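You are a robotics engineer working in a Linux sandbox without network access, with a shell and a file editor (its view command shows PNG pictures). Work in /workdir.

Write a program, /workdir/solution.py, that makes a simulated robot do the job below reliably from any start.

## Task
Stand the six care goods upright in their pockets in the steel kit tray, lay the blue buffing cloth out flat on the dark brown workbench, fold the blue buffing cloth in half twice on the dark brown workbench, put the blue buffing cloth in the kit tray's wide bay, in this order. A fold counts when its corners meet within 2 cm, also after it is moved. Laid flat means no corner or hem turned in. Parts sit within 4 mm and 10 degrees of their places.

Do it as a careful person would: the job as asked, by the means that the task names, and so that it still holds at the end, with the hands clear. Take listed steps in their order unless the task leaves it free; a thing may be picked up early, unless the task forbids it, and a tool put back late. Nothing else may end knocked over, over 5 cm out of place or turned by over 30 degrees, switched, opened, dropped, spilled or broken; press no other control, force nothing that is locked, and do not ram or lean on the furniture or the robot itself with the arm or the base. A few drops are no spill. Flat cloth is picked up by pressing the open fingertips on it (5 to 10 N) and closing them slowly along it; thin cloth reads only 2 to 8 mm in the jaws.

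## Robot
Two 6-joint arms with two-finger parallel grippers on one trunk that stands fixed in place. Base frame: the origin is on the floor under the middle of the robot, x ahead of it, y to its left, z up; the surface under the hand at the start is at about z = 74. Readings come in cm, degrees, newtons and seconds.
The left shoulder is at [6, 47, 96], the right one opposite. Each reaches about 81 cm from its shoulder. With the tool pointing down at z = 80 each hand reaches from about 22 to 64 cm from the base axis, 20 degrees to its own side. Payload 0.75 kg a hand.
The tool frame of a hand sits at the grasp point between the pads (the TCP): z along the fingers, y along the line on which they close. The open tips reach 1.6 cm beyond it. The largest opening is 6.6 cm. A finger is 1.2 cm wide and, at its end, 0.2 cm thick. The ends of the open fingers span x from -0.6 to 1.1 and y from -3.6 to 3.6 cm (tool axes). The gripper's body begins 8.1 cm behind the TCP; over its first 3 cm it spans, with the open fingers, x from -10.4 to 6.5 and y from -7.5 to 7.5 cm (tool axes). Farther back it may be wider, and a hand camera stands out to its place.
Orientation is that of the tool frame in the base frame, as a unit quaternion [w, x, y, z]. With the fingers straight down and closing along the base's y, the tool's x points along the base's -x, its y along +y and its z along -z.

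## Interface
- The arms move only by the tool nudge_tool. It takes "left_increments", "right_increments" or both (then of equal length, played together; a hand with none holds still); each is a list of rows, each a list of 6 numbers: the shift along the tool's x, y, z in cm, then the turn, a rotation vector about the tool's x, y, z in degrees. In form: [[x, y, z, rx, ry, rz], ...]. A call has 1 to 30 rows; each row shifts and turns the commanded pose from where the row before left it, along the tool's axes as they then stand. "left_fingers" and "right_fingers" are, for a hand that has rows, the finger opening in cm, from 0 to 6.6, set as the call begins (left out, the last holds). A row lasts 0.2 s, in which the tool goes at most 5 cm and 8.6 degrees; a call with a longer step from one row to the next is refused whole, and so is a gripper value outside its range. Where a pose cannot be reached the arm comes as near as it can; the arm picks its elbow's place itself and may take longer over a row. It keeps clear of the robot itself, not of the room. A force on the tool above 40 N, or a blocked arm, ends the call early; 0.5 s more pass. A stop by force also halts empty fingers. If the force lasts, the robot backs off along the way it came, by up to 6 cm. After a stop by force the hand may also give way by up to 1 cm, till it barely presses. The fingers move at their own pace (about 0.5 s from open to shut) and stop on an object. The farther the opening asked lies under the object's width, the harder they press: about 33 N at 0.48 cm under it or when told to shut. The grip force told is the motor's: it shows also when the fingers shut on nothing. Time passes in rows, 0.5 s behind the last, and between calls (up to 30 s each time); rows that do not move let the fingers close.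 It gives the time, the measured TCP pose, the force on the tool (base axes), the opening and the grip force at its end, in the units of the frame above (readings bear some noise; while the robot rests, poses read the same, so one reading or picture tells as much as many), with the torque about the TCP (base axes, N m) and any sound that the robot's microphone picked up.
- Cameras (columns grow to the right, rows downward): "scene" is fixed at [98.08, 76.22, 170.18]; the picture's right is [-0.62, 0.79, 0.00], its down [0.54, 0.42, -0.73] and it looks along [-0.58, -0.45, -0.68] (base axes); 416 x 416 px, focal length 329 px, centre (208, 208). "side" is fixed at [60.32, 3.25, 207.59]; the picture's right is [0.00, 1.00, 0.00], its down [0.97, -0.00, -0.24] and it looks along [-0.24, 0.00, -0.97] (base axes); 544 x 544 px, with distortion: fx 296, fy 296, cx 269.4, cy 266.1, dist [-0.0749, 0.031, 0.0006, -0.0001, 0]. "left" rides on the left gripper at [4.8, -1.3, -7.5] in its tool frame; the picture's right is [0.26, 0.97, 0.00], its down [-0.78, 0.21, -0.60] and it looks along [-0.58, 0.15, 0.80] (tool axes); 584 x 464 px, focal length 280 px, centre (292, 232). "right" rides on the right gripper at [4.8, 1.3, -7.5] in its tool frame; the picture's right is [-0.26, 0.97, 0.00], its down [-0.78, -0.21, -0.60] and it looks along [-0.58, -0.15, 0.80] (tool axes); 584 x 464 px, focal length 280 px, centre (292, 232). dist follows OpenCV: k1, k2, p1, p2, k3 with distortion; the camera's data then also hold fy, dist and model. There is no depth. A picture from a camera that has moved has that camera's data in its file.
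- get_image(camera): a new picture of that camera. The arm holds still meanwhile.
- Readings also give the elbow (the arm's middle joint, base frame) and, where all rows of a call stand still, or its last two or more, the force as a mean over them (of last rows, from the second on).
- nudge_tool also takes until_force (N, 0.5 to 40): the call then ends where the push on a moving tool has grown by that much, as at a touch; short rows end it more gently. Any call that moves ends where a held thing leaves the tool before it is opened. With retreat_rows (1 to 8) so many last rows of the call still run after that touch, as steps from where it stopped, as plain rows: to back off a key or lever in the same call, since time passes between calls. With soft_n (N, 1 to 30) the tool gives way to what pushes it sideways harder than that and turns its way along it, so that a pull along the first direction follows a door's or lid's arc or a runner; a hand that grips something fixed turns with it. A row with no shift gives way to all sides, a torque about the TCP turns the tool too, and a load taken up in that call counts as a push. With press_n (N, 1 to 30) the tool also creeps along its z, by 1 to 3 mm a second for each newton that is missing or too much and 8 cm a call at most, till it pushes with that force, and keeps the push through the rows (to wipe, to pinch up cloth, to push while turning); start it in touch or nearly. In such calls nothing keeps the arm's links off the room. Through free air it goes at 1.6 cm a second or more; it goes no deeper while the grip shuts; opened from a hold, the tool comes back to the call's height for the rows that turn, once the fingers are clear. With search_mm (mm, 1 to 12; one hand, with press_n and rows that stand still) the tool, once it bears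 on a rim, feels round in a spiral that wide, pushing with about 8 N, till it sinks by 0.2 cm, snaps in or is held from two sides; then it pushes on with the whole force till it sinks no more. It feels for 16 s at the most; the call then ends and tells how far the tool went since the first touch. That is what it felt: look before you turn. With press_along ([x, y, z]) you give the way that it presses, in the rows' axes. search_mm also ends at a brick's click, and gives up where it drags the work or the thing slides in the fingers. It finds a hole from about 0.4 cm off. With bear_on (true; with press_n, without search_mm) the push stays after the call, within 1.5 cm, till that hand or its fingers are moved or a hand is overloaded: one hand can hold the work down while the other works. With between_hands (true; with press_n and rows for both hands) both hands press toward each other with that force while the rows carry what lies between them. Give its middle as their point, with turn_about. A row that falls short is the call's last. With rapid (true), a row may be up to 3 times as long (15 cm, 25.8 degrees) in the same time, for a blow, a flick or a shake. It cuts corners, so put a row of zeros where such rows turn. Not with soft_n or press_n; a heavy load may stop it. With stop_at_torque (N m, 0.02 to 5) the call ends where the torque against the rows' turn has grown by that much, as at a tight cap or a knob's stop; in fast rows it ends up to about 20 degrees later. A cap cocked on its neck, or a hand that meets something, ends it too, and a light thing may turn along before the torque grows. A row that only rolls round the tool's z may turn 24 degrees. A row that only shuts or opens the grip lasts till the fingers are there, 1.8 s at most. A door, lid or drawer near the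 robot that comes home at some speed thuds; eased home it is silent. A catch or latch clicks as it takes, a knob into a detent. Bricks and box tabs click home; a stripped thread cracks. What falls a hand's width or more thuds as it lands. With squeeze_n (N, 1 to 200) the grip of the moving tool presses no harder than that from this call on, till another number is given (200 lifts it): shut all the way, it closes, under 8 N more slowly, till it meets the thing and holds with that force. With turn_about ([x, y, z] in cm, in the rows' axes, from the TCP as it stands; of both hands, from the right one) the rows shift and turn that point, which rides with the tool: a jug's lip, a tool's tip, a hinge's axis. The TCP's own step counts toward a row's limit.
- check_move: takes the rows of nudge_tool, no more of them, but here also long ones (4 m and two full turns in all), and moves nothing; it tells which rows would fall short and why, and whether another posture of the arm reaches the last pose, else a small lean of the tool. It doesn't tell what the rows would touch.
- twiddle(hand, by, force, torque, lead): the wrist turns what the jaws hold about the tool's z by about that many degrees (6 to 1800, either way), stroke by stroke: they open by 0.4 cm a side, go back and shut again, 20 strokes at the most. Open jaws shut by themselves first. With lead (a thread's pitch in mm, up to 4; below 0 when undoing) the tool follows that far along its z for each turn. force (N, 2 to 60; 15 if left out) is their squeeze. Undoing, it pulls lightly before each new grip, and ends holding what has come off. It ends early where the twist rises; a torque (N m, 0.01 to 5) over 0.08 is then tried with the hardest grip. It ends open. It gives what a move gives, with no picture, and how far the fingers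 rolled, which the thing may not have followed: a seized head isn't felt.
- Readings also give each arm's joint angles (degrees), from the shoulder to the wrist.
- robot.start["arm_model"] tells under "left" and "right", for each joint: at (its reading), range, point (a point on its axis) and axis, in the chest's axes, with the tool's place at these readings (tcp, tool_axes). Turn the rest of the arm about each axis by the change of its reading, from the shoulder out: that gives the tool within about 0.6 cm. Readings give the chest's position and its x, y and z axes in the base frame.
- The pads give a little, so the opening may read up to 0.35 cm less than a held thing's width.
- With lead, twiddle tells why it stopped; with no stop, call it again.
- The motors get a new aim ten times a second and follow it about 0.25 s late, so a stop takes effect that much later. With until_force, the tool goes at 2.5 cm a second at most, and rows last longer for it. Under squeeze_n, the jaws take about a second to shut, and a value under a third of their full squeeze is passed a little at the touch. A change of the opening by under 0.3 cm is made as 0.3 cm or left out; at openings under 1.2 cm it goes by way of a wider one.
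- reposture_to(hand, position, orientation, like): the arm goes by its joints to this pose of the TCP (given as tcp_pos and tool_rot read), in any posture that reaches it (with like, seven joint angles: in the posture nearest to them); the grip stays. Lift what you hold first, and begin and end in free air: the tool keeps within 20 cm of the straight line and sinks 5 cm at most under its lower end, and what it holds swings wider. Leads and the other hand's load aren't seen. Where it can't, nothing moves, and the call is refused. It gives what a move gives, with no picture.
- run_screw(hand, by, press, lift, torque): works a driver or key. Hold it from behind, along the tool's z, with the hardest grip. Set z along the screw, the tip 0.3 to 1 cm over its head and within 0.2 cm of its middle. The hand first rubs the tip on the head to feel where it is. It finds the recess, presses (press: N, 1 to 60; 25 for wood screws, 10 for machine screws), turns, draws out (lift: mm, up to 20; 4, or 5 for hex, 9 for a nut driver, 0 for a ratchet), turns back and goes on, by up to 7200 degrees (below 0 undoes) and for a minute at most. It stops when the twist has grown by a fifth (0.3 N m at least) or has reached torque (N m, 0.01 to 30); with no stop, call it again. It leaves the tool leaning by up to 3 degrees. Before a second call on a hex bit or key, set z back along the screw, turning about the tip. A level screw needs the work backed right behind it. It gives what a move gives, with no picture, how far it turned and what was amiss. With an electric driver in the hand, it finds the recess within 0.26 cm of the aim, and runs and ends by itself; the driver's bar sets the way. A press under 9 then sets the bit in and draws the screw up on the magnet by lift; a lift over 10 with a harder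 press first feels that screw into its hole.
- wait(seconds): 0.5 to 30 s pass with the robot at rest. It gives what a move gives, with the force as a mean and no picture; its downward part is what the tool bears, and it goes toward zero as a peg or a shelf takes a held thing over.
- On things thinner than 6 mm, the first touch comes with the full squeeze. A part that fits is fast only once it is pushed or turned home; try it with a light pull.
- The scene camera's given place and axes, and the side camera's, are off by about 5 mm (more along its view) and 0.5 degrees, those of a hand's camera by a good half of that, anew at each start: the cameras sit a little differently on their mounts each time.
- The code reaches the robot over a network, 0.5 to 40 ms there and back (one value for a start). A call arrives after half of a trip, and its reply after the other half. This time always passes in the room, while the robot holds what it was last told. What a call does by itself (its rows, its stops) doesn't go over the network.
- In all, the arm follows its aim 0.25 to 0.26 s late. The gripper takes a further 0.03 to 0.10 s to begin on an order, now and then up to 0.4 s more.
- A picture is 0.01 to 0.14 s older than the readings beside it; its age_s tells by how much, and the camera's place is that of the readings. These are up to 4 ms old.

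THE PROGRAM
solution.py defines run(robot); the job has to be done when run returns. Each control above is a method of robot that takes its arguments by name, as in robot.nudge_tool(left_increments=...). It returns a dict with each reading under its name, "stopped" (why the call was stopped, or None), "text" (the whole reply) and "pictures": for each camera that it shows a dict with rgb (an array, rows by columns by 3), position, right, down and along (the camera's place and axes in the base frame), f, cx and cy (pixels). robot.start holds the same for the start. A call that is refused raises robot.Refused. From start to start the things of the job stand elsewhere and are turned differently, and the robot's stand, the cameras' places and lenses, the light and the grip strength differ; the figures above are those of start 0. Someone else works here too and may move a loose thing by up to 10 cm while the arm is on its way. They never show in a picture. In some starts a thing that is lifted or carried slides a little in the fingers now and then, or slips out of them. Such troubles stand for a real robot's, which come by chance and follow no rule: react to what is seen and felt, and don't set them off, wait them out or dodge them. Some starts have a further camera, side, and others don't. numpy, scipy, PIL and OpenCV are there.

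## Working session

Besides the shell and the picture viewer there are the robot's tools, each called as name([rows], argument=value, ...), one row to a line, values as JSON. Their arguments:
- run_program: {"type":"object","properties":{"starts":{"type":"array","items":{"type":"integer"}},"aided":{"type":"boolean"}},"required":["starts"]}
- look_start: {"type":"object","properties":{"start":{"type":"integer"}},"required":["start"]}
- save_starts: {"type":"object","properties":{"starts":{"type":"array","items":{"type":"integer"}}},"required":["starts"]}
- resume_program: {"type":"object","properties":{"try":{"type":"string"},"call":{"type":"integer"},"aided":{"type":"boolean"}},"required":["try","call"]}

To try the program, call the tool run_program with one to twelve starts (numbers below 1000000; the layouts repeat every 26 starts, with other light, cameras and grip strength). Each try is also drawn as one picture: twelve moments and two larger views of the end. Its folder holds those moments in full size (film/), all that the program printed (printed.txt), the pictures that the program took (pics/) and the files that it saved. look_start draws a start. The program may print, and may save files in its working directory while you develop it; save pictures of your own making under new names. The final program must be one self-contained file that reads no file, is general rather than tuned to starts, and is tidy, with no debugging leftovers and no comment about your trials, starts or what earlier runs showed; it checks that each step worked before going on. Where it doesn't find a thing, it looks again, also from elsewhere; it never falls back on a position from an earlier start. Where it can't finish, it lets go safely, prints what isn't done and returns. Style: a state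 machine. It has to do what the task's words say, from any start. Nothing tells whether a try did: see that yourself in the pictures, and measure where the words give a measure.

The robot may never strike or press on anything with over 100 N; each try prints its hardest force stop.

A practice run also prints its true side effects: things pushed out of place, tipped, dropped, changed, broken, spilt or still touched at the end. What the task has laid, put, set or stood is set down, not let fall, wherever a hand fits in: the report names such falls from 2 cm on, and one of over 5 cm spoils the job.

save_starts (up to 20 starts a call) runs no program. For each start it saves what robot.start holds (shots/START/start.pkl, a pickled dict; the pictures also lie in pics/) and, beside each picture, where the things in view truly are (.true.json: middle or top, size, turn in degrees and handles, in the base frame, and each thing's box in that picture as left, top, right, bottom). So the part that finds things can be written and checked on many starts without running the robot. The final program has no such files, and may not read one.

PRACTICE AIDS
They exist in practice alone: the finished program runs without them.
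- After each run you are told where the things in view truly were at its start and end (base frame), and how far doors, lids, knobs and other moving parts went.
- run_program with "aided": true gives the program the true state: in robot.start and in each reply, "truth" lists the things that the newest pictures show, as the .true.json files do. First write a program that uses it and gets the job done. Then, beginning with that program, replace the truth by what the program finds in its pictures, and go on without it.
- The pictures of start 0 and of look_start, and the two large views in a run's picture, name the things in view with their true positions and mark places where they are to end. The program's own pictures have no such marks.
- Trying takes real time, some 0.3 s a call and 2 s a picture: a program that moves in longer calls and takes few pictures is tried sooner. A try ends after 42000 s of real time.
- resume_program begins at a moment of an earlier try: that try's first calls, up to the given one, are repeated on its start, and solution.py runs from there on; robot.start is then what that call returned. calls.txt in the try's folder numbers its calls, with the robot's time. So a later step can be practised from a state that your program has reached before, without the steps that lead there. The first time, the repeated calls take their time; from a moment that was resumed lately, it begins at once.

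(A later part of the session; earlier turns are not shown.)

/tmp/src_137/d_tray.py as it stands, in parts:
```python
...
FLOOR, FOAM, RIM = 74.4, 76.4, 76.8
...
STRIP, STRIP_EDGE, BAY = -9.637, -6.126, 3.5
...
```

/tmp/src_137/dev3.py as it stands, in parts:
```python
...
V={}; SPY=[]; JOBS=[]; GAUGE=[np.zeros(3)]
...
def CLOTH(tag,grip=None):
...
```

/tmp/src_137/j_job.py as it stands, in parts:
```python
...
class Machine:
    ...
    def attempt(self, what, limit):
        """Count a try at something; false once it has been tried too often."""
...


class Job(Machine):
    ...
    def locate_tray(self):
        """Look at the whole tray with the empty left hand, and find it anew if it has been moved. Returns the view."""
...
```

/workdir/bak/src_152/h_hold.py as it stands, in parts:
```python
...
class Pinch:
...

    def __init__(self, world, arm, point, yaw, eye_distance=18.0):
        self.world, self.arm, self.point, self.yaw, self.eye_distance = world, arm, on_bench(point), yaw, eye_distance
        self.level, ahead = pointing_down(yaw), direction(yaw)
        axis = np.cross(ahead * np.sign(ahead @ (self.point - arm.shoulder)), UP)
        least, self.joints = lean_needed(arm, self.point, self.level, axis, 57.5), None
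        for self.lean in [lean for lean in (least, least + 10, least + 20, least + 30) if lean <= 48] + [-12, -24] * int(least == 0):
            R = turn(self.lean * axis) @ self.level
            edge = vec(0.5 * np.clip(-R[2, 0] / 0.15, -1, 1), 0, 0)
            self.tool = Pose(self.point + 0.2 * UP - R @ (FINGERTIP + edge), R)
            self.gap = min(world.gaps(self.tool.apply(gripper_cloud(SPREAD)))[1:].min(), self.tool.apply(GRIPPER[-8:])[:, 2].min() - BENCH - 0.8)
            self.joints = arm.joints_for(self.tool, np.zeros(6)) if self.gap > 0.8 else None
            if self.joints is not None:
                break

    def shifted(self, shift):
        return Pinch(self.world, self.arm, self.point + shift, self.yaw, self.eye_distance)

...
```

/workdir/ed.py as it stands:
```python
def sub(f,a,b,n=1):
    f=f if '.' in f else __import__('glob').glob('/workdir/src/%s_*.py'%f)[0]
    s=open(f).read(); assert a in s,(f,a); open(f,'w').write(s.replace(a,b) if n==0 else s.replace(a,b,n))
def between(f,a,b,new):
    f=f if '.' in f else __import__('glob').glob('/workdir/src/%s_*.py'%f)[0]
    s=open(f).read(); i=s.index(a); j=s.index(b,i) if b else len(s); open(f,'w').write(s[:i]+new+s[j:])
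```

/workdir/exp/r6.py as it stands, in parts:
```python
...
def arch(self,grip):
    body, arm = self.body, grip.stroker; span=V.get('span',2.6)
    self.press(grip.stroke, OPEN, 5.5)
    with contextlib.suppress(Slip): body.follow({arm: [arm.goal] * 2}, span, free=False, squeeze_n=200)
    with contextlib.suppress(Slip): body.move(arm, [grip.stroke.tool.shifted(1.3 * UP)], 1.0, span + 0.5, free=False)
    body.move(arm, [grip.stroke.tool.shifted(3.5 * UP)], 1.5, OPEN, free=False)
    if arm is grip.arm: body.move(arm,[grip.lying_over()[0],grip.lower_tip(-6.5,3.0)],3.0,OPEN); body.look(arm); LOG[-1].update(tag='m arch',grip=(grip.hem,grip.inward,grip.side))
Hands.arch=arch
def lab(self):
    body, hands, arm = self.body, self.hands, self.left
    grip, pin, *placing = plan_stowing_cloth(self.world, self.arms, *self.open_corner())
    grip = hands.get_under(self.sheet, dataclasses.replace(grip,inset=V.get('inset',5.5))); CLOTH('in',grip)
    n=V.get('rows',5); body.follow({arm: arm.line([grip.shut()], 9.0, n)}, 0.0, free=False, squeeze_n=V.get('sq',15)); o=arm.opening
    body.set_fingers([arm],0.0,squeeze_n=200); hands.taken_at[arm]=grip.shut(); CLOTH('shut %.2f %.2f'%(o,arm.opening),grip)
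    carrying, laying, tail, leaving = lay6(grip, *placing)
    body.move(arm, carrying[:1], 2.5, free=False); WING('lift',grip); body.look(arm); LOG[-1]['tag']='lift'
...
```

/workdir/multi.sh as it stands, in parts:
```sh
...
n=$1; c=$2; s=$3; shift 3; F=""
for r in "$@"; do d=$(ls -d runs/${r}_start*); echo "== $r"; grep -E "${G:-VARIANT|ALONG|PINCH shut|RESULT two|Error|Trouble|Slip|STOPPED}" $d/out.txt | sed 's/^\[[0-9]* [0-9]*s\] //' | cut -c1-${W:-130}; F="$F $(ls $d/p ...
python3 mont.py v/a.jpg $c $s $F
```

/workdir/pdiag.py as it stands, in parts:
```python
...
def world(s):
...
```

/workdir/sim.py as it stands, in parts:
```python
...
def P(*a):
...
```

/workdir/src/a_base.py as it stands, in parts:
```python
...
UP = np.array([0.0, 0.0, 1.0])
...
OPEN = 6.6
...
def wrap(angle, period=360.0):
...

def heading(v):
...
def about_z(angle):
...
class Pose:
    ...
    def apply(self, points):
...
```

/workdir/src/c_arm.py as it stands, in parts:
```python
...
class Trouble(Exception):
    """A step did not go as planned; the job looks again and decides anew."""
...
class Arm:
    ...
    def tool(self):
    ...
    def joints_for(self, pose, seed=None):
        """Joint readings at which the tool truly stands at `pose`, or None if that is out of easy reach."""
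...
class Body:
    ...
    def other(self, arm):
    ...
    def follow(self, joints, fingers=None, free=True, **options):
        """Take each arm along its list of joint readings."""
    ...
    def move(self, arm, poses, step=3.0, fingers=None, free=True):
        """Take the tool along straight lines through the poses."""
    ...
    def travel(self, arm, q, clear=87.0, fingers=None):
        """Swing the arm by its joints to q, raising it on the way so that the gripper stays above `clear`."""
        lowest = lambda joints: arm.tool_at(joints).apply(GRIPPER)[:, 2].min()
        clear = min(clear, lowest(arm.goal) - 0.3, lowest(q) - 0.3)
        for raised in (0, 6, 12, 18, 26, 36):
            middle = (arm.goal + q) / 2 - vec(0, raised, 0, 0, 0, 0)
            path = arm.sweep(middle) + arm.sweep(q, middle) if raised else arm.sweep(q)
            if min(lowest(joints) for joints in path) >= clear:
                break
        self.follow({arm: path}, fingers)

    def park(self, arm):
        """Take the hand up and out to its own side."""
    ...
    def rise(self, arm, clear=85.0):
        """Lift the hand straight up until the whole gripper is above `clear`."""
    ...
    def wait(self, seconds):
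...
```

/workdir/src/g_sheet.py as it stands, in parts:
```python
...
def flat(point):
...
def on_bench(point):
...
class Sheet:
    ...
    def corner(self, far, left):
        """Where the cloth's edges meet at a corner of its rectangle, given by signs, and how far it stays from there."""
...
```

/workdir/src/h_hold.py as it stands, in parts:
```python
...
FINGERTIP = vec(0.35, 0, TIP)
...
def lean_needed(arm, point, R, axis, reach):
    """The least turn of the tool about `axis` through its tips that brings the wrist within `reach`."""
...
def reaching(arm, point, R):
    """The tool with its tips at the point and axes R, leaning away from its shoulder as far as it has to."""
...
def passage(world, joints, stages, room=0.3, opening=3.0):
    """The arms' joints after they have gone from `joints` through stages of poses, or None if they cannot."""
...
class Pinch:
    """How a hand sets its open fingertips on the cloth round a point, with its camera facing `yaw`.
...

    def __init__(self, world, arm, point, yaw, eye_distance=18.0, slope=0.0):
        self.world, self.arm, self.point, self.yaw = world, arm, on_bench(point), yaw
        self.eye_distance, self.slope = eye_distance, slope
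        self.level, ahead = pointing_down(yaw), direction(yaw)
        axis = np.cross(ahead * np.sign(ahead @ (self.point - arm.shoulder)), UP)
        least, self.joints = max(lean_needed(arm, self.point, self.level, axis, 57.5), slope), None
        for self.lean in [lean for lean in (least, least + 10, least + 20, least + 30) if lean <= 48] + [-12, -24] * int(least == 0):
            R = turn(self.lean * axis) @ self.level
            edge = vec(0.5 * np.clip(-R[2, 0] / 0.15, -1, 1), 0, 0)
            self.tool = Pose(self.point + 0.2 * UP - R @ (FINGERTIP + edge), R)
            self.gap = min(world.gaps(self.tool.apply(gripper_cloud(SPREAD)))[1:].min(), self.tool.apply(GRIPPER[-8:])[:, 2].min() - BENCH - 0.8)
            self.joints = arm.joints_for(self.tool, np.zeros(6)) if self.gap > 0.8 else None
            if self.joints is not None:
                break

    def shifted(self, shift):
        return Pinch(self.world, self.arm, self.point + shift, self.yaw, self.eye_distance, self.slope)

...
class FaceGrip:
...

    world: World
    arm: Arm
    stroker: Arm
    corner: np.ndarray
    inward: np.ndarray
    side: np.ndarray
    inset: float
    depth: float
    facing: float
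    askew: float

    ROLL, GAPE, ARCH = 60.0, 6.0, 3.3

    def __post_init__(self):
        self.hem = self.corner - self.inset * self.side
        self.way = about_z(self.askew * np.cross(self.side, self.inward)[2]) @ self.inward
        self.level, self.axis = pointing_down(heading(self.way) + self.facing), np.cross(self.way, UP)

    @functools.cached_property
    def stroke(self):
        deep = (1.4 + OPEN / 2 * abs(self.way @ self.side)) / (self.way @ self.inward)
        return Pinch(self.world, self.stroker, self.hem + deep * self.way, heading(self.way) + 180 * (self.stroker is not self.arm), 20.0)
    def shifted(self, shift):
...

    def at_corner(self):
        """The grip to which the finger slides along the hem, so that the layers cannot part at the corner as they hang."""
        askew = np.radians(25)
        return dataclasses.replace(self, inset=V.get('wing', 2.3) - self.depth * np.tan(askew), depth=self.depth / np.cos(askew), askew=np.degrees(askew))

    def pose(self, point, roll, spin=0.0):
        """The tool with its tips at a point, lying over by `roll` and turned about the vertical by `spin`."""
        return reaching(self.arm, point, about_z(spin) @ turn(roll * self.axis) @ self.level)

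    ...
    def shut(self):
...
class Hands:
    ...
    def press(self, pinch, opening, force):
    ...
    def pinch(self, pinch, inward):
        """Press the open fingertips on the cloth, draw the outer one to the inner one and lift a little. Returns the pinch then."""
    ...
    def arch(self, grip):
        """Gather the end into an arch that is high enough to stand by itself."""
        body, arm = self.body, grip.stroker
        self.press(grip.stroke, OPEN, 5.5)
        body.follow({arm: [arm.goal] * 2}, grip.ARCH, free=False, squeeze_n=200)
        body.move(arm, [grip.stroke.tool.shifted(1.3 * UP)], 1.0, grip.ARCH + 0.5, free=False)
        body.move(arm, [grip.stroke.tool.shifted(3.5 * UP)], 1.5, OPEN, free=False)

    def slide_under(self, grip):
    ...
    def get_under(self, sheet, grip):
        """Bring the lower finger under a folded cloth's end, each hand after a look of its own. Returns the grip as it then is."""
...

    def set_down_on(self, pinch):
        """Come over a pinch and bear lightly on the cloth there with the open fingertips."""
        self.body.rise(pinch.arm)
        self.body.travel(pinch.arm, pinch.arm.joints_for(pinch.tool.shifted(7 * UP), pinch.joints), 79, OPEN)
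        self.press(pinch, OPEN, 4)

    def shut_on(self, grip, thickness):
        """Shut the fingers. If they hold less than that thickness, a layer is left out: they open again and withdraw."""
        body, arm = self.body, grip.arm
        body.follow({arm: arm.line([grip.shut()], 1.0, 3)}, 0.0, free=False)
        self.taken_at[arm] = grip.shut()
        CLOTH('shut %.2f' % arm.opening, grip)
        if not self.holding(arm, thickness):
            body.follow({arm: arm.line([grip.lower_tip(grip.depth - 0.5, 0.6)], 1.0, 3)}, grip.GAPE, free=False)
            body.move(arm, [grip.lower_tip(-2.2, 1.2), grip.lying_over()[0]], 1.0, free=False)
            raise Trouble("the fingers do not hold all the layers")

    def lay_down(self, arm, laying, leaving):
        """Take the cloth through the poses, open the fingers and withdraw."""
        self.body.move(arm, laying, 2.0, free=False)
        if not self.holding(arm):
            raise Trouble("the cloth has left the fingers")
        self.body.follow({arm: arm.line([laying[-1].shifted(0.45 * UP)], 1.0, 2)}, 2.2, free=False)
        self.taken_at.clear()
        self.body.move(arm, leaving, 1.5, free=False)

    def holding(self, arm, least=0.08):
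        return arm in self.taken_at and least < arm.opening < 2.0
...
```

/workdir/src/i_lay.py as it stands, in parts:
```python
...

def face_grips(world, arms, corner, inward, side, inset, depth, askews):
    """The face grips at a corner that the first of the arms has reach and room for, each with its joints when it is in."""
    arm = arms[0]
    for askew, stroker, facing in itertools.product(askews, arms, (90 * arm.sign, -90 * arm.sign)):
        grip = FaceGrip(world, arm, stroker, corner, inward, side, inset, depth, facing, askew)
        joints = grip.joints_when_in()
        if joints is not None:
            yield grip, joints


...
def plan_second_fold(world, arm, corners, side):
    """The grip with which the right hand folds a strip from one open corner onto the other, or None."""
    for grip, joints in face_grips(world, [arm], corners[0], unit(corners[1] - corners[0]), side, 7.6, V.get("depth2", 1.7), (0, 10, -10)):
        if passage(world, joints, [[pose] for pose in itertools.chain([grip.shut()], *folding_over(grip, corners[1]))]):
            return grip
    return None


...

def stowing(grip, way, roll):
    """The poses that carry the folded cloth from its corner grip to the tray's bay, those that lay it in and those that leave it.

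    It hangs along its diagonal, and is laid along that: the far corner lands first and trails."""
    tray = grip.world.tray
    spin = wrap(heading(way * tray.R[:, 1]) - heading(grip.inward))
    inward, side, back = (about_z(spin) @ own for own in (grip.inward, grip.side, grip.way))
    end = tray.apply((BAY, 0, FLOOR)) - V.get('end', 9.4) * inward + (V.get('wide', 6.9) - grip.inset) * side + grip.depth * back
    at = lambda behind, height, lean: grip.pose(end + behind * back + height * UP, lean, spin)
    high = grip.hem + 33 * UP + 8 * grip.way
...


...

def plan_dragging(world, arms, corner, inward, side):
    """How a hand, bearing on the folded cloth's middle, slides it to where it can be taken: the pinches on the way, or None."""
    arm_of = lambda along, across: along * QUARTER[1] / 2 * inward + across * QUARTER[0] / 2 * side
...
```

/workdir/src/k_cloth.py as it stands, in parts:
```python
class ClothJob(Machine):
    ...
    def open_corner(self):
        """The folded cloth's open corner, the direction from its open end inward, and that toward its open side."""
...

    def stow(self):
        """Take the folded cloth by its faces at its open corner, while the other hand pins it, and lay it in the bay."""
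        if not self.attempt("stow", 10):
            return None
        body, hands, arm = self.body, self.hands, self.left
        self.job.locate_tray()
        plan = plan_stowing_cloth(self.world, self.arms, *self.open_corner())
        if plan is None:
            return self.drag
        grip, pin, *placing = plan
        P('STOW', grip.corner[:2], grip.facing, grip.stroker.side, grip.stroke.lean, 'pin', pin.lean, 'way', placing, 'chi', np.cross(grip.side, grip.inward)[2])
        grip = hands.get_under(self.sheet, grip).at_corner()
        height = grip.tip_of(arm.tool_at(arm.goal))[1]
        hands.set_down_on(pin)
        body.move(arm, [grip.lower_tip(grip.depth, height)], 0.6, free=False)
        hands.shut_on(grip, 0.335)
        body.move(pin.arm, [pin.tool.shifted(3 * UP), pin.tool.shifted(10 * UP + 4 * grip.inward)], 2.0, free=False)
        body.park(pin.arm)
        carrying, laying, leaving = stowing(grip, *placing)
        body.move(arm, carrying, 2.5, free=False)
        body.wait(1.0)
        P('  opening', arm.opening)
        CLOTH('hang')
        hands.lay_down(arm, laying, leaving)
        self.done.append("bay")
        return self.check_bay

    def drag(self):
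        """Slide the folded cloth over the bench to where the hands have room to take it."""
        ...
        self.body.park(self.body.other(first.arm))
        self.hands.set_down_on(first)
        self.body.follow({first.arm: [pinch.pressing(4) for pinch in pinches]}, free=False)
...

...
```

```bash
cd /workdir && rm -rf bak/src_169 && cp -r src bak/src_169 && python3 - <<'E'
from ed import *
sub('h','def __init__(self, world, arm, point, yaw, eye_distance=18.0, slope=0.0):\n        self.world, self.arm, self.point, self.yaw = world, arm, on_bench(point), yaw\n        self.eye_distance, self.slope = eye_distance, slope',
 'def __init__(self, world, arm, point, yaw, eye_distance=18.0):\n        self.world, self.arm, self.point, self.yaw, self.eye_distance = world, arm, on_bench(point), yaw, eye_distance')
sub('h','max(lean_needed(arm, self.point, self.level, axis, 57.5), slope), None','lean_needed(arm, self.point, self.level, axis, 57.5), None')
sub('h','self.yaw, self.eye_distance, self.slope)','self.yaw, self.eye_distance)')
between('h','    def at_corner(self):','    def pose(self, point, roll','')
sub('h','''    depth: float
    facing: float
    askew: float

    ROLL, GAPE, ARCH = 60.0, 6.0, 3.3
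''','''    depth: float
    gathered: float
    facing: float
    askew: float

    ROLL, GAPE = 60.0, 6.0
''')
sub('h','''        body.follow({arm: [arm.goal] * 2}, grip.ARCH, free=False, squeeze_n=200)
        body.move(arm, [grip.stroke.tool.shifted(1.3 * UP)], 1.0, grip.ARCH + 0.5, free=False)
        body.move(arm, [grip.stroke.tool.shifted(3.5 * UP)], 1.5, OPEN, free=False)
''','''        with contextlib.suppress(Slip):
            body.follow({arm: [arm.goal] * 2}, grip.gathered, free=False, squeeze_n=200)
        with contextlib.suppress(Slip):
            body.move(arm, [grip.stroke.tool.shifted(1.3 * UP)], 1.0, grip.gathered + 0.5, free=False)
        body.move(arm, [grip.stroke.tool.shifted(3.5 * UP)], 1.5, OPEN, free=False)

    def smooth(self, pinch):
        """Press the fingertips astride an arch and part them, so that it lies flat again."""
        self.set_down_on(pinch, 2.5)
        self.body.follow({pinch.arm: [pinch.arm.goal] * 3}, OPEN, free=False)
        self.body.move(pinch.arm, [pinch.tool.shifted(4 * UP)], 1.5, free=False)
''')
sub('h','def set_down_on(self, pinch):','def set_down_on(self, pinch, opening):')
sub('h','''        self.body.rise(pinch.arm)
        self.body.travel(pinch.arm, pinch.arm.joints_for(pinch.tool.shifted(7 * UP), pinch.joints), 79, OPEN)
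        self.press(pinch, OPEN, 4)''','''        self.body.rise(pinch.arm, 82)
        self.body.travel(pinch.arm, pinch.arm.joints_for(pinch.tool.shifted(7 * UP), pinch.joints), 81, opening)
        self.press(pinch, opening, 4.5)''')
sub('h','''they open again and withdraw."""''','''they withdraw, and the arch is smoothed."""''')
sub('h','''            raise Trouble("the fingers do not hold all the layers")''','''            self.taken_at.clear()
            body.park(body.other(grip.stroker))
            self.smooth(grip.stroke)
            raise Trouble("the fingers do not hold all the layers")''')
sub('i','def face_grips(world, arms, corner, inward, side, inset, depth, askews):','def face_grips(world, arms, corner, inward, side, sizes, askews):')
sub('i','side, inset, depth, facing, askew)','side, *sizes, facing, askew)')
sub('i','side, 7.6, V.get("depth2", 1.7), (0, 10, -10))','side, (7.6, V.get("depth2", 1.7), V.get("span2", 3.3)), (0, 10, -10))')
between('i','def stowing(grip, way, roll):','def plan_dragging(','''Stowing = collections.namedtuple("Stowing", "carrying laying leaving smoothing")


def stowing(grip, way, roll):
    """The poses that carry the folded cloth to the tray's bay, lay it in and leave it, and the pinch that smooths its arch.

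    The far end lands first and trails. At the last the hand swerves, so that the loose corners trail too and cannot tuck under."""
    tray = grip.world.tray
    spin = wrap(heading(way * tray.R[:, 1]) - heading(grip.inward))
    inward, side = about_z(spin) @ grip.inward, about_z(spin) @ grip.side
    hem = tray.apply((BAY, 0, FLOOR)) - 8.7 * inward + (7.3 - grip.inset) * side
    at = lambda behind, aside, height, lean=roll: grip.pose(hem + (grip.depth + behind) * inward + aside * side + height * UP, lean, spin)
    stations = ((21, -3.6, 21), (19, -3.0, 18.7), (15, -1.6, 15.5), (11, -0.2, 12), (6.5, 1.4, 8.3), (3, 2.1, 5), (1.2, 1.5, 3.2), (0.3, 0.6, 2), (0, 0, 1.3))
    high = grip.hem + 30 * UP + 8 * grip.way
    across = flat(at(*stations[0]).apply(FINGERTIP) - high)
    carrying = [grip.pose(grip.hem + 6 * UP + 4 * grip.way, 45), grip.pose(grip.hem + 15 * UP + 7 * grip.way, 35)]
    carrying += [grip.pose(high + share * across, 35, share * spin) for share in np.linspace(0, 1, 7)]
    return Stowing(carrying, [at(*station) for station in stations], [at(-1.5, 0, 3), at(-2.6, 0, 5.5, 0.8 * roll), at(-2.6, 0, 12, 0.3 * roll)],
                   Pinch(grip.world, grip.arm, hem + 1.2 * inward, heading(inward)))


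def plan_stowing_cloth(world, arms, corner, inward, side, inset=5.5):
    """The left hand's grip on the folded cloth and how it takes it to the bay, or None."""
    for grip, joints in face_grips(world, arms, corner, inward, side, (inset, V.get('depth4', 2.1), 2.6), (0, 12)):
        for roll, way in itertools.product((35, 27, 19), sorted((1, -1), key=lambda way: -way * world.tray.R[:, 1] @ inward)):
            plan = stowing(grip, way, roll)
            if passage(world, joints, [[pose] for pose in [grip.shut()] + plan.carrying + plan.laying + plan.leaving], 0.1, 1.4):
                P('  way', way, 'roll', roll, 'smooth', plan.smoothing.joints is not None, plan.smoothing.lean)
                return grip, plan
    return None


''')
between('k','    def stow(self):','    def drag(self):','''    def stow(self):
        """Take the folded cloth by its faces near its open corner and lay it in the bay."""
        if not self.attempt("stow", 12):
            return None
        body, hands, arm = self.body, self.hands, self.left
        self.job.locate_tray()
        found = plan_stowing_cloth(self.world, self.arms, *self.open_corner(), (5.9, 5.5, 5.1)[self.attempts["stow"] % 3])
        if found is None:
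            return self.drag
        grip, plan = found
        P('STOW', grip.corner[:2], grip.facing, grip.askew, grip.stroker.side, grip.stroke.lean, 'chi', np.cross(grip.side, grip.inward)[2])
        grip = hands.get_under(self.sheet, grip)
        hands.shut_on(grip, 0.335)
        body.move(arm, plan.carrying, 2.5, free=False)
        body.wait(1.0)
        P('  opening', arm.opening)
        CLOTH('hang')
        hands.lay_down(arm, plan.laying, plan.leaving)
        CLOTH('down')
        if plan.smoothing.joints is not None:
            hands.smooth(plan.smoothing)
        self.done.append("bay")
        return self.check_bay

''')
sub('k','self.hands.set_down_on(first)','self.hands.set_down_on(first, OPEN)')
E
cat allsim.sh; ./allsim.sh 2>&1 | grep -a "layout\|END\|STOW\|DRAG\|Error\|cramped" | cut -c1-170
```

```text
#!/bin/bash
(timeout 560 python3 -u sim.py 0 1 2 3 4 5 6 7 8 9 10 11 12 > /tmp/s1.txt 2>&1 & timeout 560 python3 -u sim.py 13 14 15 16 17 18 19 20 21 22 23 24 25 > /tmp/s2.txt 2>&1; wait)
cat /tmp/s1.txt /tmp/s2.txt | sed 's/array//g; s/  */ /g' | grep -E "${1:-^==|END|ARMS|Error}" | sed "s/'//g; s/flat, first fold, second fold, bay/ALL/; s/table.*//" | tr '\n' ' ' | sed 's/== layout/\n/g' | cut -c1-${2:-170}
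 0 tray [37.7 28.3] -89  END [ALL] {spread: 4, pull: 1, first fold: 1, second fold: 1, stow: 1} calls 193 sim 371 cpu 11 
 1 tray [37.1 32. ] -91  END [ALL] {spread: 4, pull: 1, first fold: 1, second fold: 1, stow: 1} calls 194 sim 371 cpu 10 
 2 tray [40. 24.1] -180  END [ALL] {spread: 4, pull: 1, first fold: 1, second fold: 1, stow: 1} calls 196 sim 363 cpu 11 
 3 tray [41.6 50.3] 177  END [ALL] {spread: 4, pull: 1, first fold: 1, second fold: 1, stow: 1} calls 199 sim 396 cpu 12 
 4 tray [36.5 26.9] 171  END [ALL] {spread: 4, pull: 1, first fold: 1, second fold: 1, stow: 1} calls 195 sim 367 cpu 11 
 5 tray [43.8 53. ] -93  END [ALL] {spread: 4, pull: 1, first fold: 1, second fold: 1, stow: 1} calls 198 sim 399 cpu 12 
 6 tray [32.5 26. ] -88  END [ALL] {spread: 4, pull: 1, first fold: 1, second fold: 1, stow: 1} calls 193 sim 360 cpu 12 
 7 tray [35. 27.9] -92  END [ALL] {spread: 4, pull: 1, first fold: 1, second fold: 1, stow: 1} calls 196 sim 385 cpu 19 
 8 tray [37.6 47.5] -89  TypeError: unsupported operand type(s) for +: NoneType and float 
 9 tray [37.7 30.6] -90  END [ALL] {spread: 4, pull: 1, first fold: 1, second fold: 1, stow: 1} calls 197 sim 388 cpu 11 
 10 tray [33.7 24.3] -86  END [ALL] {spread: 4, pull: 1, first fold: 1, second fold: 1, stow: 1} calls 193 sim 357 cpu 12 
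 11 tray [35.2 26.6] 89  END [ALL] {spread: 4, pull: 1, first fold: 1, second fold: 1, stow: 1} calls 193 sim 377 cpu 13 
 12 tray [42.7 53.8] 178  END [ALL] {spread: 4, pull: 1, first fold: 1, second fold: 1, stow: 1} calls 201 sim 405 cpu 13 
 13 tray [32.7 28.5] -92  END [ALL] {spread: 4, pull: 1, first fold: 1, second fold: 1, stow: 1} calls 201 sim 377 cpu 11 
 14 tray [35.7 24.8] 74  END [] {spread: 6, pull: 2} calls 143 sim 262 cpu 12 
 15 tray [37.5 45.7] -100  END [ALL] {spread: 4, pull: 1, first fold: 1, second fold: 1, stow: 1} calls 193 sim 382 cpu 11 
 16 tray [34.8 27.7] -94  END [ALL] {spread: 4, pull: 1, first fold: 1, second fold: 1, stow: 1} calls 194 sim 373 cpu 18 
 17 tray [36.3 13.6] 91  END [] {spread: 6, pull: 2} calls 141 sim 263 cpu 25 
 18 tray [40.3 40.8] -86  END [ALL] {spread: 4, pull: 1, first fold: 1, second fold: 1, stow: 1} calls 199 sim 376 cpu 13 
 19 tray [40.2 51.8] -93  END [ALL] {spread: 4, pull: 1, first fold: 1, second fold: 1, stow: 1} calls 194 sim 392 cpu 12 
 20 tray [38. 33.4] -90  END [ALL] {spread: 4, pull: 1, first fold: 1, second fold: 1, stow: 1} calls 198 sim 382 cpu 11 
 21 tray [37.5 46.2] -92  END [ALL] {spread: 4, pull: 1, first fold: 1, second fold: 1, stow: 1} calls 196 sim 392 cpu 12 
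 22 tray [32.8 28.1] -94  END [ALL] {spread: 4, pull: 1, first fold: 1, second fold: 1, stow: 1} calls 201 sim 378 cpu 11 
 23 tray [39.5 43.4] -89  END [ALL] {spread: 4, pull: 1, first fold: 1, second fold: 1, stow: 1} calls 195 sim 368 cpu 13 
 24 tray [32.7 21.2] 94  END [] {spread: 6, pull: 3} calls 143 sim 289 cpu 46 
 25 tray [34.7 22.7] 7  END [ALL] {spread: 4, pull: 1, first fold: 1, second fold: 1, stow: 1} calls 197 sim 370 cpu 12 
```

```bash
cd /workdir && grep -a -A22 "== layout 8 " /tmp/s1.txt | cut -c1-200; grep -a -A16 "== layout 14 \|== layout 17 \|== layout 24 " /tmp/s2.txt | cut -c1-230 | sed 's/array//g; s/  */ /g'
```

```text
== layout 8 tray [37.6 47.5] -89 table [ 60.  -10.5]
PULL [array([28.95, 27.35, 74.  ])] left [38.5  9.5] 90 1 spin -26 cost 0.7
 plan [38.6 30.2] [ 38.6 -13. ] [(array([38.6, 26.2]), 0, 0.0), (array([38.6, -8. ]), 0, 0.0)] lay [46.   3.5] -6 1 hang 22.0 cost 0.6
 plan [60.14 26.  ] [33.8  -1.95] [(array([57.14, 22.5 ]), -43, 0.0), (array([37.8 , -0.95]), 114, 0.0)] lay [41.5  0.5] 0 -1 hang 26.0 cost 1.7
 plan [56.2 19.8] [ 56.2 -18.6] [(array([55.2, 16.3]), 0, 3.0), (array([ 55.2, -15.1]), 180, 7.0)] lay [41.5  0.5] 0 1 hang 26.0 cost 2.8
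FOLD1 [(array([41.5, 18. ]), -90, 0.0), (array([ 41.5, -16.8]), 90, 0.0)] lay [ 35.5 -20.5] 6 -1 cost 10.5
  why {'room left plate': 1, 'room right rags': 13, 'joints right': 3, 'room right plate': 2, 'joints left': 1}
FOLD2 [ 44.87 -39.07] [40.83 -0.37] -90 -10 0.0
  why {'room right rags': 2, 'joints right': 2}
STOW [40.82 -0.36] 90 0 left 1.0 chi -0.9999999999999999
y", line 318, in set_down_on
    self.body.travel(pinch.arm, pinch.arm.joints_for(pinch.tool.shifted(7 * UP), pinch.joints), 81, opening)
    ~~~~~~~~~~~~~~~~^^^^^^^^^^^^^^^^^^^^^^^^^^^^^^^^^^^^^^^^^^^^^^^^^^^^^^^^^^^^^^^^^^^^^^^^^^^^^^^^^^^^^^^^
  File "/workdir/src/c_arm.py", line 280, in travel
    clear = min(clear, lowest(arm.goal) - 0.3, lowest(q) - 0.3)
                                               ~~~~~~^^^
  File "/workdir/src/c_arm.py", line 279, in <lambda>
    lowest = lambda joints: arm.tool_at(joints).apply(GRIPPER)[:, 2].min()
                            ~~~~~~~~~~~^^^^^^^^
  File "/workdir/src/c_arm.py", line 96, in tool_at
    return self.base_fault(self.errors) @ self.model.forward(q + self.errors[:6]) @ self.last_link()
                                                             ~~^~~~~~~~~~~~~~~~~
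TypeError: unsupported operand type(s) for +: 'NoneType' and 'float'
== layout 14 tray [35.7 24.8] 74 table [ 55. -35.5]
PULL [([27.02, -8.6 , 74. ])] right [ 37. -19.] 96 1 spin -33 cost 0.3
 plan [34.8 1.4] [ 39.2 -41. ] [(([35.3 , -2.85]), 6, 4.0), (([ 38.95, -36.25]), 6, 0.0)] lay [ 37. -17.5] 0 1 hang 22.0 cost 9.0
 why {'room right bin': 7, 'joints left': 3}
 plan [48.42 6.38] [ 25.6 -24.04] [(([45.42, 2.38]), -59, 7.0), (([ 29.35, -22.29]), -14, 0.0)] lay [ 43. -14.5] 24 -1 hang 26.0 cost 3.5
TROUBLE cramped [ 42.96 -14.52 74. ]
TROUBLE cramped [ 42.96 -14.52 74. ]
PULL [([ 64. , -26.12, 74. ])] right [ 34. -22.] 90 -1 spin -68 cost 0.6
 plan [34. 0.4] [ 34. -42.8] [(([34. , -4.35]), 0, 7.0), (([ 34. , -38.3]), 0, 0.0)] lay [ 37. -22.] 0 1 hang 22.0 cost 9.6
 why {'room right bin': 5, 'joints left': 4, 'room left t': 1}
END [] {'spread': 6, 'pull': 2} calls 143 sim 262 cpu 12
== layout 15 tray [37.5 45.7] -100 table [ 60. -10.5]
PULL [([30.68, 0.6 , 74. ])] left [49. 12.5] 54 -1 spin -17 cost 1.4
 plan [62.4 30.6] [36.6 -4.2] [(([59.4 , 26.85]), -37, 0.0), (([39.85, -1.7 ]), 121, 4.0)] lay [46. 2.] -6 1 hang 22.0 cost 0.6
 plan [35.2 9.88] [ 54.92 -22.6 ] [(([37.95, 7.38]), 31, 0.0), (([ 52.92, -18.6 ]), 31, 10.0)] lay [41.5 0.5] 0 -1 hang 26.0 cost 1.7
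 plan [56.2 19.8] [ 56.2 -18.6] [(([55.2, 16.3]), 0, 3.0), (([ 55.2, -15.1]), 180, 7.0)] lay [41.5 0.5] 0 1 hang 26.0 cost 2.8
FOLD1 [(([41.5, 18. ]), -90, 0.0), (([ 41.5, -16.8]), 90, 0.0)] lay [ 35.5 -20.5] 6 -1 cost 10.5
--
== layout 17 tray [36.3 13.6] 91 table [ 55. -35.5]
PULL [([ 27.83, -12.63, 74. ])] right [ 34. -23.5] 90 1 spin -83 cost 0.8
 plan [34. -2.8] [ 34. -45.8] [(([33. , -6.8]), -22, 11.0), (([ 34. , -41.05]), 0, 0.0)] lay [ 38.5 -25. ] 0 -1 hang 22.0 cost 17.6
 why {'joints left': 3, 'room left t': 2, 'room left foam': 2, 'room left plate': 2}
TROUBLE cramped [ 38.4 -25. 74. ]
 plan [27.2 -1.2] [ 27.2 -48.8] [(([27.7 , -5.45]), 0, 0.0), (([ 27.7, -44.3]), 0, 0.0)] lay [ 38.5 -25. ] 0 -1 hang 22.0 cost 19.6
 why {'room left t': 4, 'joints left': 2, 'room left walls': 1, 'room left plate': 1, 'room right plate': 1, 'room left foam': 1}
TROUBLE cramped [ 38.4 -25. 74. ]
 plan [27.2 -1.2] [ 27.2 -48.8] [(([27.7 , -5.45]), 0, 0.0), (([ 27.7, -44.3]), 0, 0.0)] lay [ 38.5 -25. ] 0 -1 hang 22.0 cost 21.6
 why {'room left walls': 2, 'room left foam': 1, 'room left t': 3, 'room left plate': 1, 'room right plate': 1, 'joints left': 3}
TROUBLE cramped [ 38.4 -25. 74. ]
TROUBLE cramped [ 38.4 -25. 74. ]
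 why {'room left walls': 4, 'room left foam': 9, 'room left t': 34, 'room left plate': 11, 'room right plate': 27, 'joints left': 11}
PULL [([ 50. , -31.78, 74. ])] right [ 34. -31.] 90 -1 spin -68 cost 1.8
END [] {'spread': 6, 'pull': 2} calls 141 sim 263 cpu 25
== layout 18 tray [40.3 40.8] -86 table [ 60. -10.5]
PULL [([25.4 , 13.91, 74. ])] left [53.5 11. ] 54 -1 spin 45 cost 3.5
--
== layout 24 tray [32.7 21.2] 94 table [ 50. -40.5]
PULL [([34.48, -8.6 , 74. ])] right [ 34. -19.] 90 1 spin -2 cost 0.0
 plan [34. 1.6] [ 34. -41.4] [(([34. , -2.65]), 0, 0.0), (([ 34. , -36.65]), 180, 0.0)] lay [ 38.5 -20.5] 0 1 hang 22.0 cost 13.4
 why {'room right bin': 36, 'joints left': 12, 'room right plate': 24, 'room left t': 1}
 plan [49.84 3.36] [ 27.03 -27.23] [(([46.84, -0.39]), -59, 15.0), (([ 30.03, -24.73]), -37, 0.0)] lay [ 41.5 -13. ] 6 -1 hang 26.0 cost 2.0
TROUBLE cramped [ 41.58 -12.99 74. ]
TROUBLE cramped [ 41.58 -12.99 74. ]
 why {'room right bin': 78, 'room right plate': 32, 'room left t': 4}
PULL [([54. , 7.58, 74. ])] left [58. 8.] 60 1 spin 9 cost 5.7
TROUBLE cramped [59.66 7.01 74. ]
 why {'room right bin': 22, 'joints left': 34, 'room right plate': 12, 'room left plate': 4, 'joints right': 24}
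PULL [([68.18, 26. , 74. ])] left [56.5 8. ] 54 1 spin -10 cost 6.9
END [] {'spread': 6, 'pull': 3} calls 143 sim 289 cpu 46
== layout 25 tray [34.7 22.7] 7 table [ 55. -35.5]
PULL [([28.22, -7.42, 74. ])] right [ 37. -19.] 96 1 spin -75 cost 0.6
 plan [34.8 1.4] [ 39.2 -41. ] [(([35.3 , -2.85]), 6, 4.0), (([ 38.95, -36.25]), 6, 0.0)] lay [ 37. -17.5] 0 1 hang 22.0 cost 9.0
 why {'room right bin': 6, 'joints left': 3}
```

```bash
cd /workdir && python3 - <<'E'
from ed import *
sub('h','pinch.arm.joints_for(pinch.tool.shifted(7 * UP), pinch.joints), 81, opening)','pinch.arm.joints_for(reaching(pinch.arm, pinch.point + 7 * UP, pinch.tool.R), pinch.joints), 81, opening)')
sub('c','''above `clear`."""
        lowest = lambda joints''','''above `clear`."""
        if q is None:
            raise Trouble("the %s hand cannot go there" % arm.side)
        lowest = lambda joints''')
E
python3 -u sim.py 8 | tail -2 | cut -c1-150; cat cl.sh; for s in 9 20; do echo == $s; grep -a "SPREAD\|PULL\| plan\|FOLD\|TROUBLE\|VERDICT\|shape" runs/125_start$s/out.txt | sed 's/array//g; s/  */ /g' | cut -c1-200; done; ls runs | grep "^125\|^123"; cat sm.sh
```

```text
  why {'joints left': 1}
END ['flat', 'first fold', 'second fold', 'bay'] {'spread': 4, 'pull': 1, 'first fold': 1, 'second fold': 1, 'stow': 2, 'trouble': 1} calls 225 sim 45
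#!/bin/bash
# cl.sh RUN [pattern] [width]: cloth log
for d in runs/$1_start*; do echo "== $d"; sed -n '/KEPT chart_bench\|REVIVED/,$p' $d/out.txt | grep -E "${2:-TRUE decide|shape|VERDICT|GATE|TROUBLE|STOPPED|PULL|FINAL|END|real}" | sed 's/array//g; s/  */ /g; s/\[\[.*\]\] gaps/gaps/; s/TRUE decide //' | cut -c1-${3:-110}; done
== 9
[58 130s] shape [14.87 24.69] [12.12 5.58]
[58 130s] VERDICT spread
[58 130s] SPREAD area 255 []
[58 130s] PULL [([30.45, 1. , 74. ])] right [ 40. -17.5] 90 -1 spin 83 cost 0.9
[83 179s] shape [20.03 44.6 ] [10.28 5.03]
[83 179s] VERDICT spread
[83 179s] SPREAD area 586 [(7.3, ([51., -2.]), ([ 41., -40.])), (7.3, ([ 38., -38.]), ([51., -2.])), (10.1, ([33., 4.]), ([ 51., -24.]))]
[83 179s] plan [33.4 4.6] [ 41.2 -39.8] [(([34.15, 0.6 ]), 10, 0.0), (([ 40.7, -35.8]), 10, 0.0)] lay [ 41.5 -13. ] 0 1 hang 22.0 cost 1.8
[117 236s] shape [19.41 45.69] [11.58 9.88]
[117 236s] VERDICT spread
[117 236s] SPREAD area 483 [(2.4, ([38., -5.]), ([ 58., -37.])), (5.7, ([ 50., -35.]), ([38., -5.])), (15.3, ([57., 6.]), ([ 58., -37.]))]
[117 236s] plan [37.8 -5.46] [ 57.8 -36.58] [(([41.8 , -5.46]), -80, 19.0), (([ 53.8 , -34.83]), 78, 0.0)] lay [43. -7.] -6 -1 hang 26.0 cost 2.9
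[153 301s] shape [27.97 38.38] [5.07 3.63]
[153 301s] VERDICT spread
[153 301s] SPREAD area 826 [(3.2, ([55., 8.]), ([ 41., -27.])), (5.8, ([ 28., -25.]), ([28., 13.])), (6.9, ([ 25., -19.]), ([28., 13.]))]
[153 301s] PULL [([ 41.36, -27.2 , 74. ])] right [ 43. -17.5] 102 -1 spin -6 cost 0.3
[163 315s] TROUBLE pull the right hand does not get hold of the cloth
[173 330s] shape [27.66 38.65] [4.87 4.41]
[173 330s] VERDICT spread
[173 330s] SPREAD area 811 [(4.2, ([55., 8.]), ([ 42., -26.])), (5.5, ([ 28., -25.]), ([28., 13.])), (6.3, ([ 26., -20.]), ([28., 13.]))]
[173 330s] PULL [([28. , 12.93, 74. ])] right [ 43. -19.] 102 1 spin -30 cost 0.5
[194 375s] shape [16.18 45.64] [10.82 6.76]
[194 375s] VERDICT spread
[194 375s] SPREAD area 505 [(7.4, ([ 37., -41.]), ([43., -2.])), (12.0, ([43., -2.]), ([ 43., -43.])), (12.7, ([34., 1.]), ([ 52., -30.]))]
[194 375s] plan [36.2 2. ] [ 42.6 -43.2] [(([36.7, -2. ]), 8, 4.0), (([ 42.1, -39.2]), 8, 0.0)] lay [ 41.5 -13. ] 0 1 hang 22.0 cost 1.8
[232 438s] shape [23.42 49.02] [8.32 9.15]
[232 438s] VERDICT spread
[232 438s] SPREAD area 628 [(3.0, ([ 34., -19.]), ([54., 14.])), (4.0, ([ 34., -19.]), ([56., 10.])), (9.6, ([ 55., -35.]), ([ 34., -19.]))]
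[232 438s] plan [53.54 13.74] [ 33.8 -18.78] [(([52.29, 9.99]), -31, 6.0), (([ 37.05, -16.78]), -31, 0.0)] lay [43. -7.] -6 -1 hang 26.0 cost 2.9
[268 500s] shape [29.84 40.38] [1.07 0.57]
[268 500s] VERDICT fold_once
[268 500s] FOLD1 [(([43.07, 10.39]), -97, 0.0), (([ 39.18, -24.58]), 83, 0.0)] lay [ 35.5 -25. ] 6 -1 cost 3.7
[290 546s] shape [15.23 40.41] [7.9 0.77]
[290 546s] shape [15.23 40.41] [0.68 0.77]
[290 546s] VERDICT fold_again
[290 546s] FOLD2 [ 45.07 -44.38] [41.08 -4.44] -90 0 0.0
[320 586s] shape [15.23 21.93] [12.7 1.31]
[320 586s] shape [15.23 21.93] [0.97 1.31]
[320 586s] VERDICT stow
== 20
[63 144s] shape [12.94 26.28] [12.34 3.88]
[63 144s] VERDICT spread
[63 144s] SPREAD area 225 []
[63 144s] PULL [([28. , -9.19, 74. ])] right [ 37. -19.] 96 1 spin -88 cost 0.8
[85 183s] shape [16.47 42.48] [9.47 4.84]
[85 183s] VERDICT spread
[85 183s] SPREAD area 476 [(8.0, ([ 33., -34.]), ([37., 2.])), (8.6, ([ 33., -34.]), ([33., 2.])), (10.1, ([29., -8.]), ([ 50., -37.]))]
[85 183s] plan [33.8 2.6] [ 49.2 -37. ] [(([35.3, -0.9]), 21, 0.0), (([ 47.95, -33.25]), 21, 0.0)] lay [41.5 -8.5] 0 1 hang 22.0 cost 1.2
[120 249s] shape [29.13 42.13] [9.36 3.82]
[120 249s] VERDICT spread
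[120 249s] SPREAD area 736 [(6.1, ([ 31., -17.]), ([51., 18.])), (6.4, ([ 31., -17.]), ([56., 13.])), (8.1, ([ 31., -17.]), ([ 57., -28.]))]
[120 249s] plan [50.8 17.6] [ 56.2 -28.6] [(([51.05, 13.6 ]), 7, 0.0), (([ 54.2 , -26.35]), 74, 0.0)] lay [41.5 -8.5] 0 1 hang 22.0 cost 1.2
[156 312s] shape [25.92 46.37] [7.15 7.12]
[156 312s] VERDICT spread
[156 312s] SPREAD area 717 [(5.2, ([39., 5.]), ([ 57., -28.])), (6.2, ([ 32., -16.]), ([50., 17.])), (6.6, ([ 32., -16.]), ([58., 13.]))]
[156 312s] PULL [([ 31.81, -15.61, 74. ])] right [ 37. -17.5] 90 -1 spin 74 cost 0.7
[184 364s] shape [23.8 44.13] [7.49 8.8 ]
[184 364s] VERDICT spread
[184 364s] SPREAD area 599 [(5.0, ([23., -1.]), ([ 38., -35.])), (6.4, ([22., -4.]), ([ 38., -35.])), (8.1, ([ 32., -31.]), ([23., -1.]))]
[184 364s] plan [23.13 -1.07] [ 37.71 -34.8 ] [(([24.38, -4.32]), 1, -12), (([ 35.71, -31.3 ]), 23, 0.0)] lay [44.5 -8.5] 24 -1 hang 26.0 cost 2.0
[222 430s] shape [29.6 38.54] [6.28 2.57]
[222 430s] VERDICT spread
[222 430s] SPREAD area 928 [(3.8, ([24., 2.]), ([ 38., -33.])), (5.9, ([24., 2.]), ([52., 10.])), (7.0, ([52., 10.]), ([ 58., -17.]))]
[222 430s] plan [24.45 2.25] [ 38.42 -33.38] [(([26.95, -0.5 ]), -1, 0.0), (([ 37.17, -29.63]), 21, 0.0)] lay [44.5 -8.5] 24 -1 hang 26.0 cost 2.0
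[259 493s] shape [29.59 39.72] [1.68 2.46]
[259 493s] VERDICT spread
[259 493s] SPREAD area 1089 [(2.4, ([48., 13.]), ([ 60., -23.])), (3.2, ([ 37., -32.]), ([23., 4.])), (9.6, ([23., 4.]), ([48., 13.]))]
[259 493s] plan [47.93 13.4 ] [ 60.4 -22.73] [(([48.43, 9.9 ]), 19, 0.0), (([ 57.9 , -19.98]), 42, 5.0)] lay [43. -2.5] 0 1 hang 26.0 cost 2.0
[301 563s] shape [29.6 39.73] [0.42 1.1 ]
[301 563s] VERDICT fold_once
[301 563s] FOLD1 [(([45.46, 14.89]), -88, 0.0), (([ 46.64, -20.32]), 92, 0.0)] lay [ 35.5 -23.5] 12 -1 cost 2.1
[329 623s] shape [15.14 40.11] [7.81 1.01]
[329 623s] shape [15.14 40.11] [0.47 1.01]
[329 623s] VERDICT fold_again
[329 623s] FOLD2 [ 47.01 -41.18] [38.68 -2.43] -90 10 0.0
[361 663s] shape [16.31 20.97] [12.57 1.29]
[361 663s] shape [16.31 20.97] [0.77 1.29]
[361 663s] VERDICT stow
123_start20
123_start3
123_start8
123_start9
125_start12
125_start20
125_start3
125_start9
#!/bin/bash
# summary of a run: sm.sh 012 [pattern]
for d in runs/$1_start*; do echo "== $d"; grep -E "${2:-TROUBLE|STOP|DONE|Error|REFUSED}" $d/out.txt | cut -c1-${3:-150}; done
```

```bash
cd /workdir && cat > ss.py <<'E'
import sys,glob,cv2,numpy as np,os
rows=[]; n=int(os.environ.get('N',9)); k=float(os.environ.get('K',0.7))
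for r in sys.argv[1:]:
  for d in sorted(glob.glob('runs/%s*'%r)):
    ims=[]
    for f in sorted(glob.glob(d+'/sheet_*.jpg')):
        im=cv2.resize(cv2.imread(f),None,fx=k,fy=k,interpolation=cv2.INTER_AREA); cv2.putText(im,d.split('/')[1].replace('start','')+'@'+str(int(f[-8:-4])),(2,12),0,0.4,(0,255,255),1); ims.append(im)
    ims=ims[int(os.environ.get('A',0)):]
    while ims: part=ims[:n]; ims=ims[n:]; rows.append(np.hstack(part+[part[0]*0]*(n-len(part))))
cv2.imwrite('v/a.jpg',np.vstack(rows),[cv2.IMWRITE_JPEG_QUALITY,88])
E
N=9 K=0.68 python3 ss.py 125_; for s in 3 12; do echo == $s; grep -a "SPREAD\|PULL\| plan\|FOLD\|TROUBLE\|shape" runs/125_start$s/out.txt | sed 's/array//g; s/  */ /g; s/\[(.*)\] lay/lay/' | cut -c1-130; done
```

```text
== 3
[65 156s] shape [14.48 24.59] [12.23 5.46]
[65 156s] SPREAD area 234 []
[65 156s] PULL [([33.88, 19.6 , 74. ])] left [38.5 11. ] 90 1 spin -5 cost 0.7
[85 201s] shape [19.71 36.9 ] [8.96 4.93]
[85 201s] SPREAD area 443 [(9.3, ([41., -5.]), ([35., 32.])), (10.3, ([31., 2.]), ([35., 32.])), (11.2, ([35., 32.]), ([44., -4.])
[85 201s] plan [35. 31.8] [41.6 -5.2] lay [41.5 -5.5] 0 1 hang 22.0 cost 1.2
[124 268s] shape [23.06 38.02] [9.16 5.33]
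[124 268s] SPREAD area 467 [(5.0, ([ 33., -17.]), ([56., 11.])), (7.8, ([ 33., -17.]), ([49., 10.])), (8.2, ([56., 11.]), ([ 56., 
[124 268s] plan [55.6 11.4] [ 52.4 -26.6] lay [41.5 -5.5] 0 1 hang 22.0 cost 1.2
[160 331s] shape [23. 38.55] [9.89 5.12]
[160 331s] SPREAD area 477 [(5.6, ([33., -9.]), ([56., 16.])), (8.4, ([56., 16.]), ([ 55., -22.])), (9.9, ([33., -9.]), ([48., 14.
[160 331s] PULL [([42.83, 4.77, 74. ])] left [38.5 11. ] 90 1 spin -61 cost 1.2
[183 384s] shape [26.73 35.15] [9.84 5.76]
[183 384s] SPREAD area 501 [(7.2, ([33., -9.]), ([55., 16.])), (7.3, ([55., 16.]), ([ 56., -22.])), (10.0, ([48., 13.]), ([ 56., -
[183 384s] plan [55.2 16.2] [ 51.2 -23.2] lay [41.5 -5.5] 0 1 hang 22.0 cost 1.2
[217 444s] shape [23.54 39.22] [10.59 6.02]
[217 444s] SPREAD area 519 [(4.0, ([ 34., -15.]), ([54., 12.])), (6.6, ([54., 12.]), ([ 57., -26.])), (12.3, ([ 34., -15.]), ([ 57
[217 444s] plan [53.58 12.4 ] [ 33.8 -15.39] lay [41.5 0.5] -6 -1 hang 26.0 cost 2.1
[257 511s] shape [27.32 34.72] [11.39 6.37]
[257 511s] SPREAD area 470 [(7.4, ([ 22., -17.]), ([30., 22.])), (9.2, ([30., 22.]), ([47., -6.])), (9.5, ([22., 10.]), ([47., -6.
[257 511s] PULL [([47. , -5.7, 74. ])] right [ 41.5 -19. ] 102 -1 spin -83 cost 0.9
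[276 549s] shape [17.03 36.66] [10.22 4.03]
[276 549s] SPREAD area 440 [(3.7, ([49., -2.]), ([ 48., -37.])), (5.2, ([ 45., -39.]), ([33., -3.])), (5.7, ([ 42., -37.]), ([33.,
[276 549s] plan [49.2 -2.21] [ 48.31 -37.29] lay [41.5 3.5] -6 1 hang 26.0 cost 4.3
[311 608s] shape [26.02 40.62] [8.31 3.75]
== 12
[62 129s] shape [13.88 25.46] [11.97 5.82]
[62 129s] SPREAD area 227 []
[62 129s] PULL [([51.8 , 7.64, 74. ])] left [38.5 11. ] 90 1 spin 117 cost 1.5
[86 178s] shape [16.4 39.2] [11.7 3.11]
[86 178s] SPREAD area 429 [(7.5, ([40., 31.]), ([44., -5.])), (10.8, ([35., 34.]), ([44., -5.])), (11.2, ([32., 33.]), ([44., -5.]
[86 178s] plan [34.6 34.4] [43.4 -4.8] lay [40. -5.5] 0 1 hang 22.0 cost 1.9
[125 247s] shape [21.45 45.17] [6.82 7.61]
[125 247s] SPREAD area 623 [(1.9, ([ 32., -14.]), ([53., 18.])), (3.2, ([ 32., -14.]), ([56., 15.])), (9.5, ([37., 8.]), ([ 51., -
[125 247s] plan [52.51 18.4 ] [ 32.2 -13.65] lay [ 41.5 -11.5] 0 -1 hang 26.0 cost 2.4
[160 306s] shape [29.54 39.92] [1.2 1.29]
[160 306s] SPREAD area 1124 [(0.8, ([ 25., -29.]), ([27., 9.])), (1.6, ([55., 8.]), ([ 52., -30.])), (6.2, ([27., 9.]), ([55., 8.]
[160 306s] plan [26.81 9.4 ] [ 24.8 -29.39] lay [ 41.5 -11.5] 0 -1 hang 26.0 cost 2.4
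[196 362s] shape [29.85 39.64] [0.49 2.11]
[196 362s] SPREAD area 1151 [(0.6, ([ 25., -28.]), ([27., 11.])), (2.4, ([56., 9.]), ([ 52., -29.])), (5.8, ([27., 11.]), ([56., 9
[196 362s] plan [27.49 10.8 ] [ 25.4 -27.98] lay [ 41.5 -11.5] 0 -1 hang 26.0 cost 2.4
[232 423s] shape [30.19 40.14] [0.24 2.25]
[232 423s] SPREAD area 1167 [(1.3, ([ 24., -31.]), ([26., 7.])), (2.8, ([56., 7.]), ([ 51., -32.])), (3.4, ([ 24., -31.]), ([29., 
[232 423s] plan [26.2 7.09] [ 24.4 -30.86] lay [ 41.5 -11.5] 0 -1 hang 26.0 cost 2.4
[268 484s] shape [29.94 39.99] [0.39 2.11]
[268 484s] SPREAD area 1169 [(1.5, ([ 26., -30.]), ([26., 8.])), (2.2, ([ 26., -30.]), ([28., 10.])), (2.9, ([55., 10.]), ([ 53., 
[268 484s] plan [26.04 8.24] [ 26.08 -29.6 ] lay [ 41.5 -11.5] 0 -1 hang 26.0 cost 2.4
[304 543s] shape [29.76 40.18] [0.42 2.11]
```

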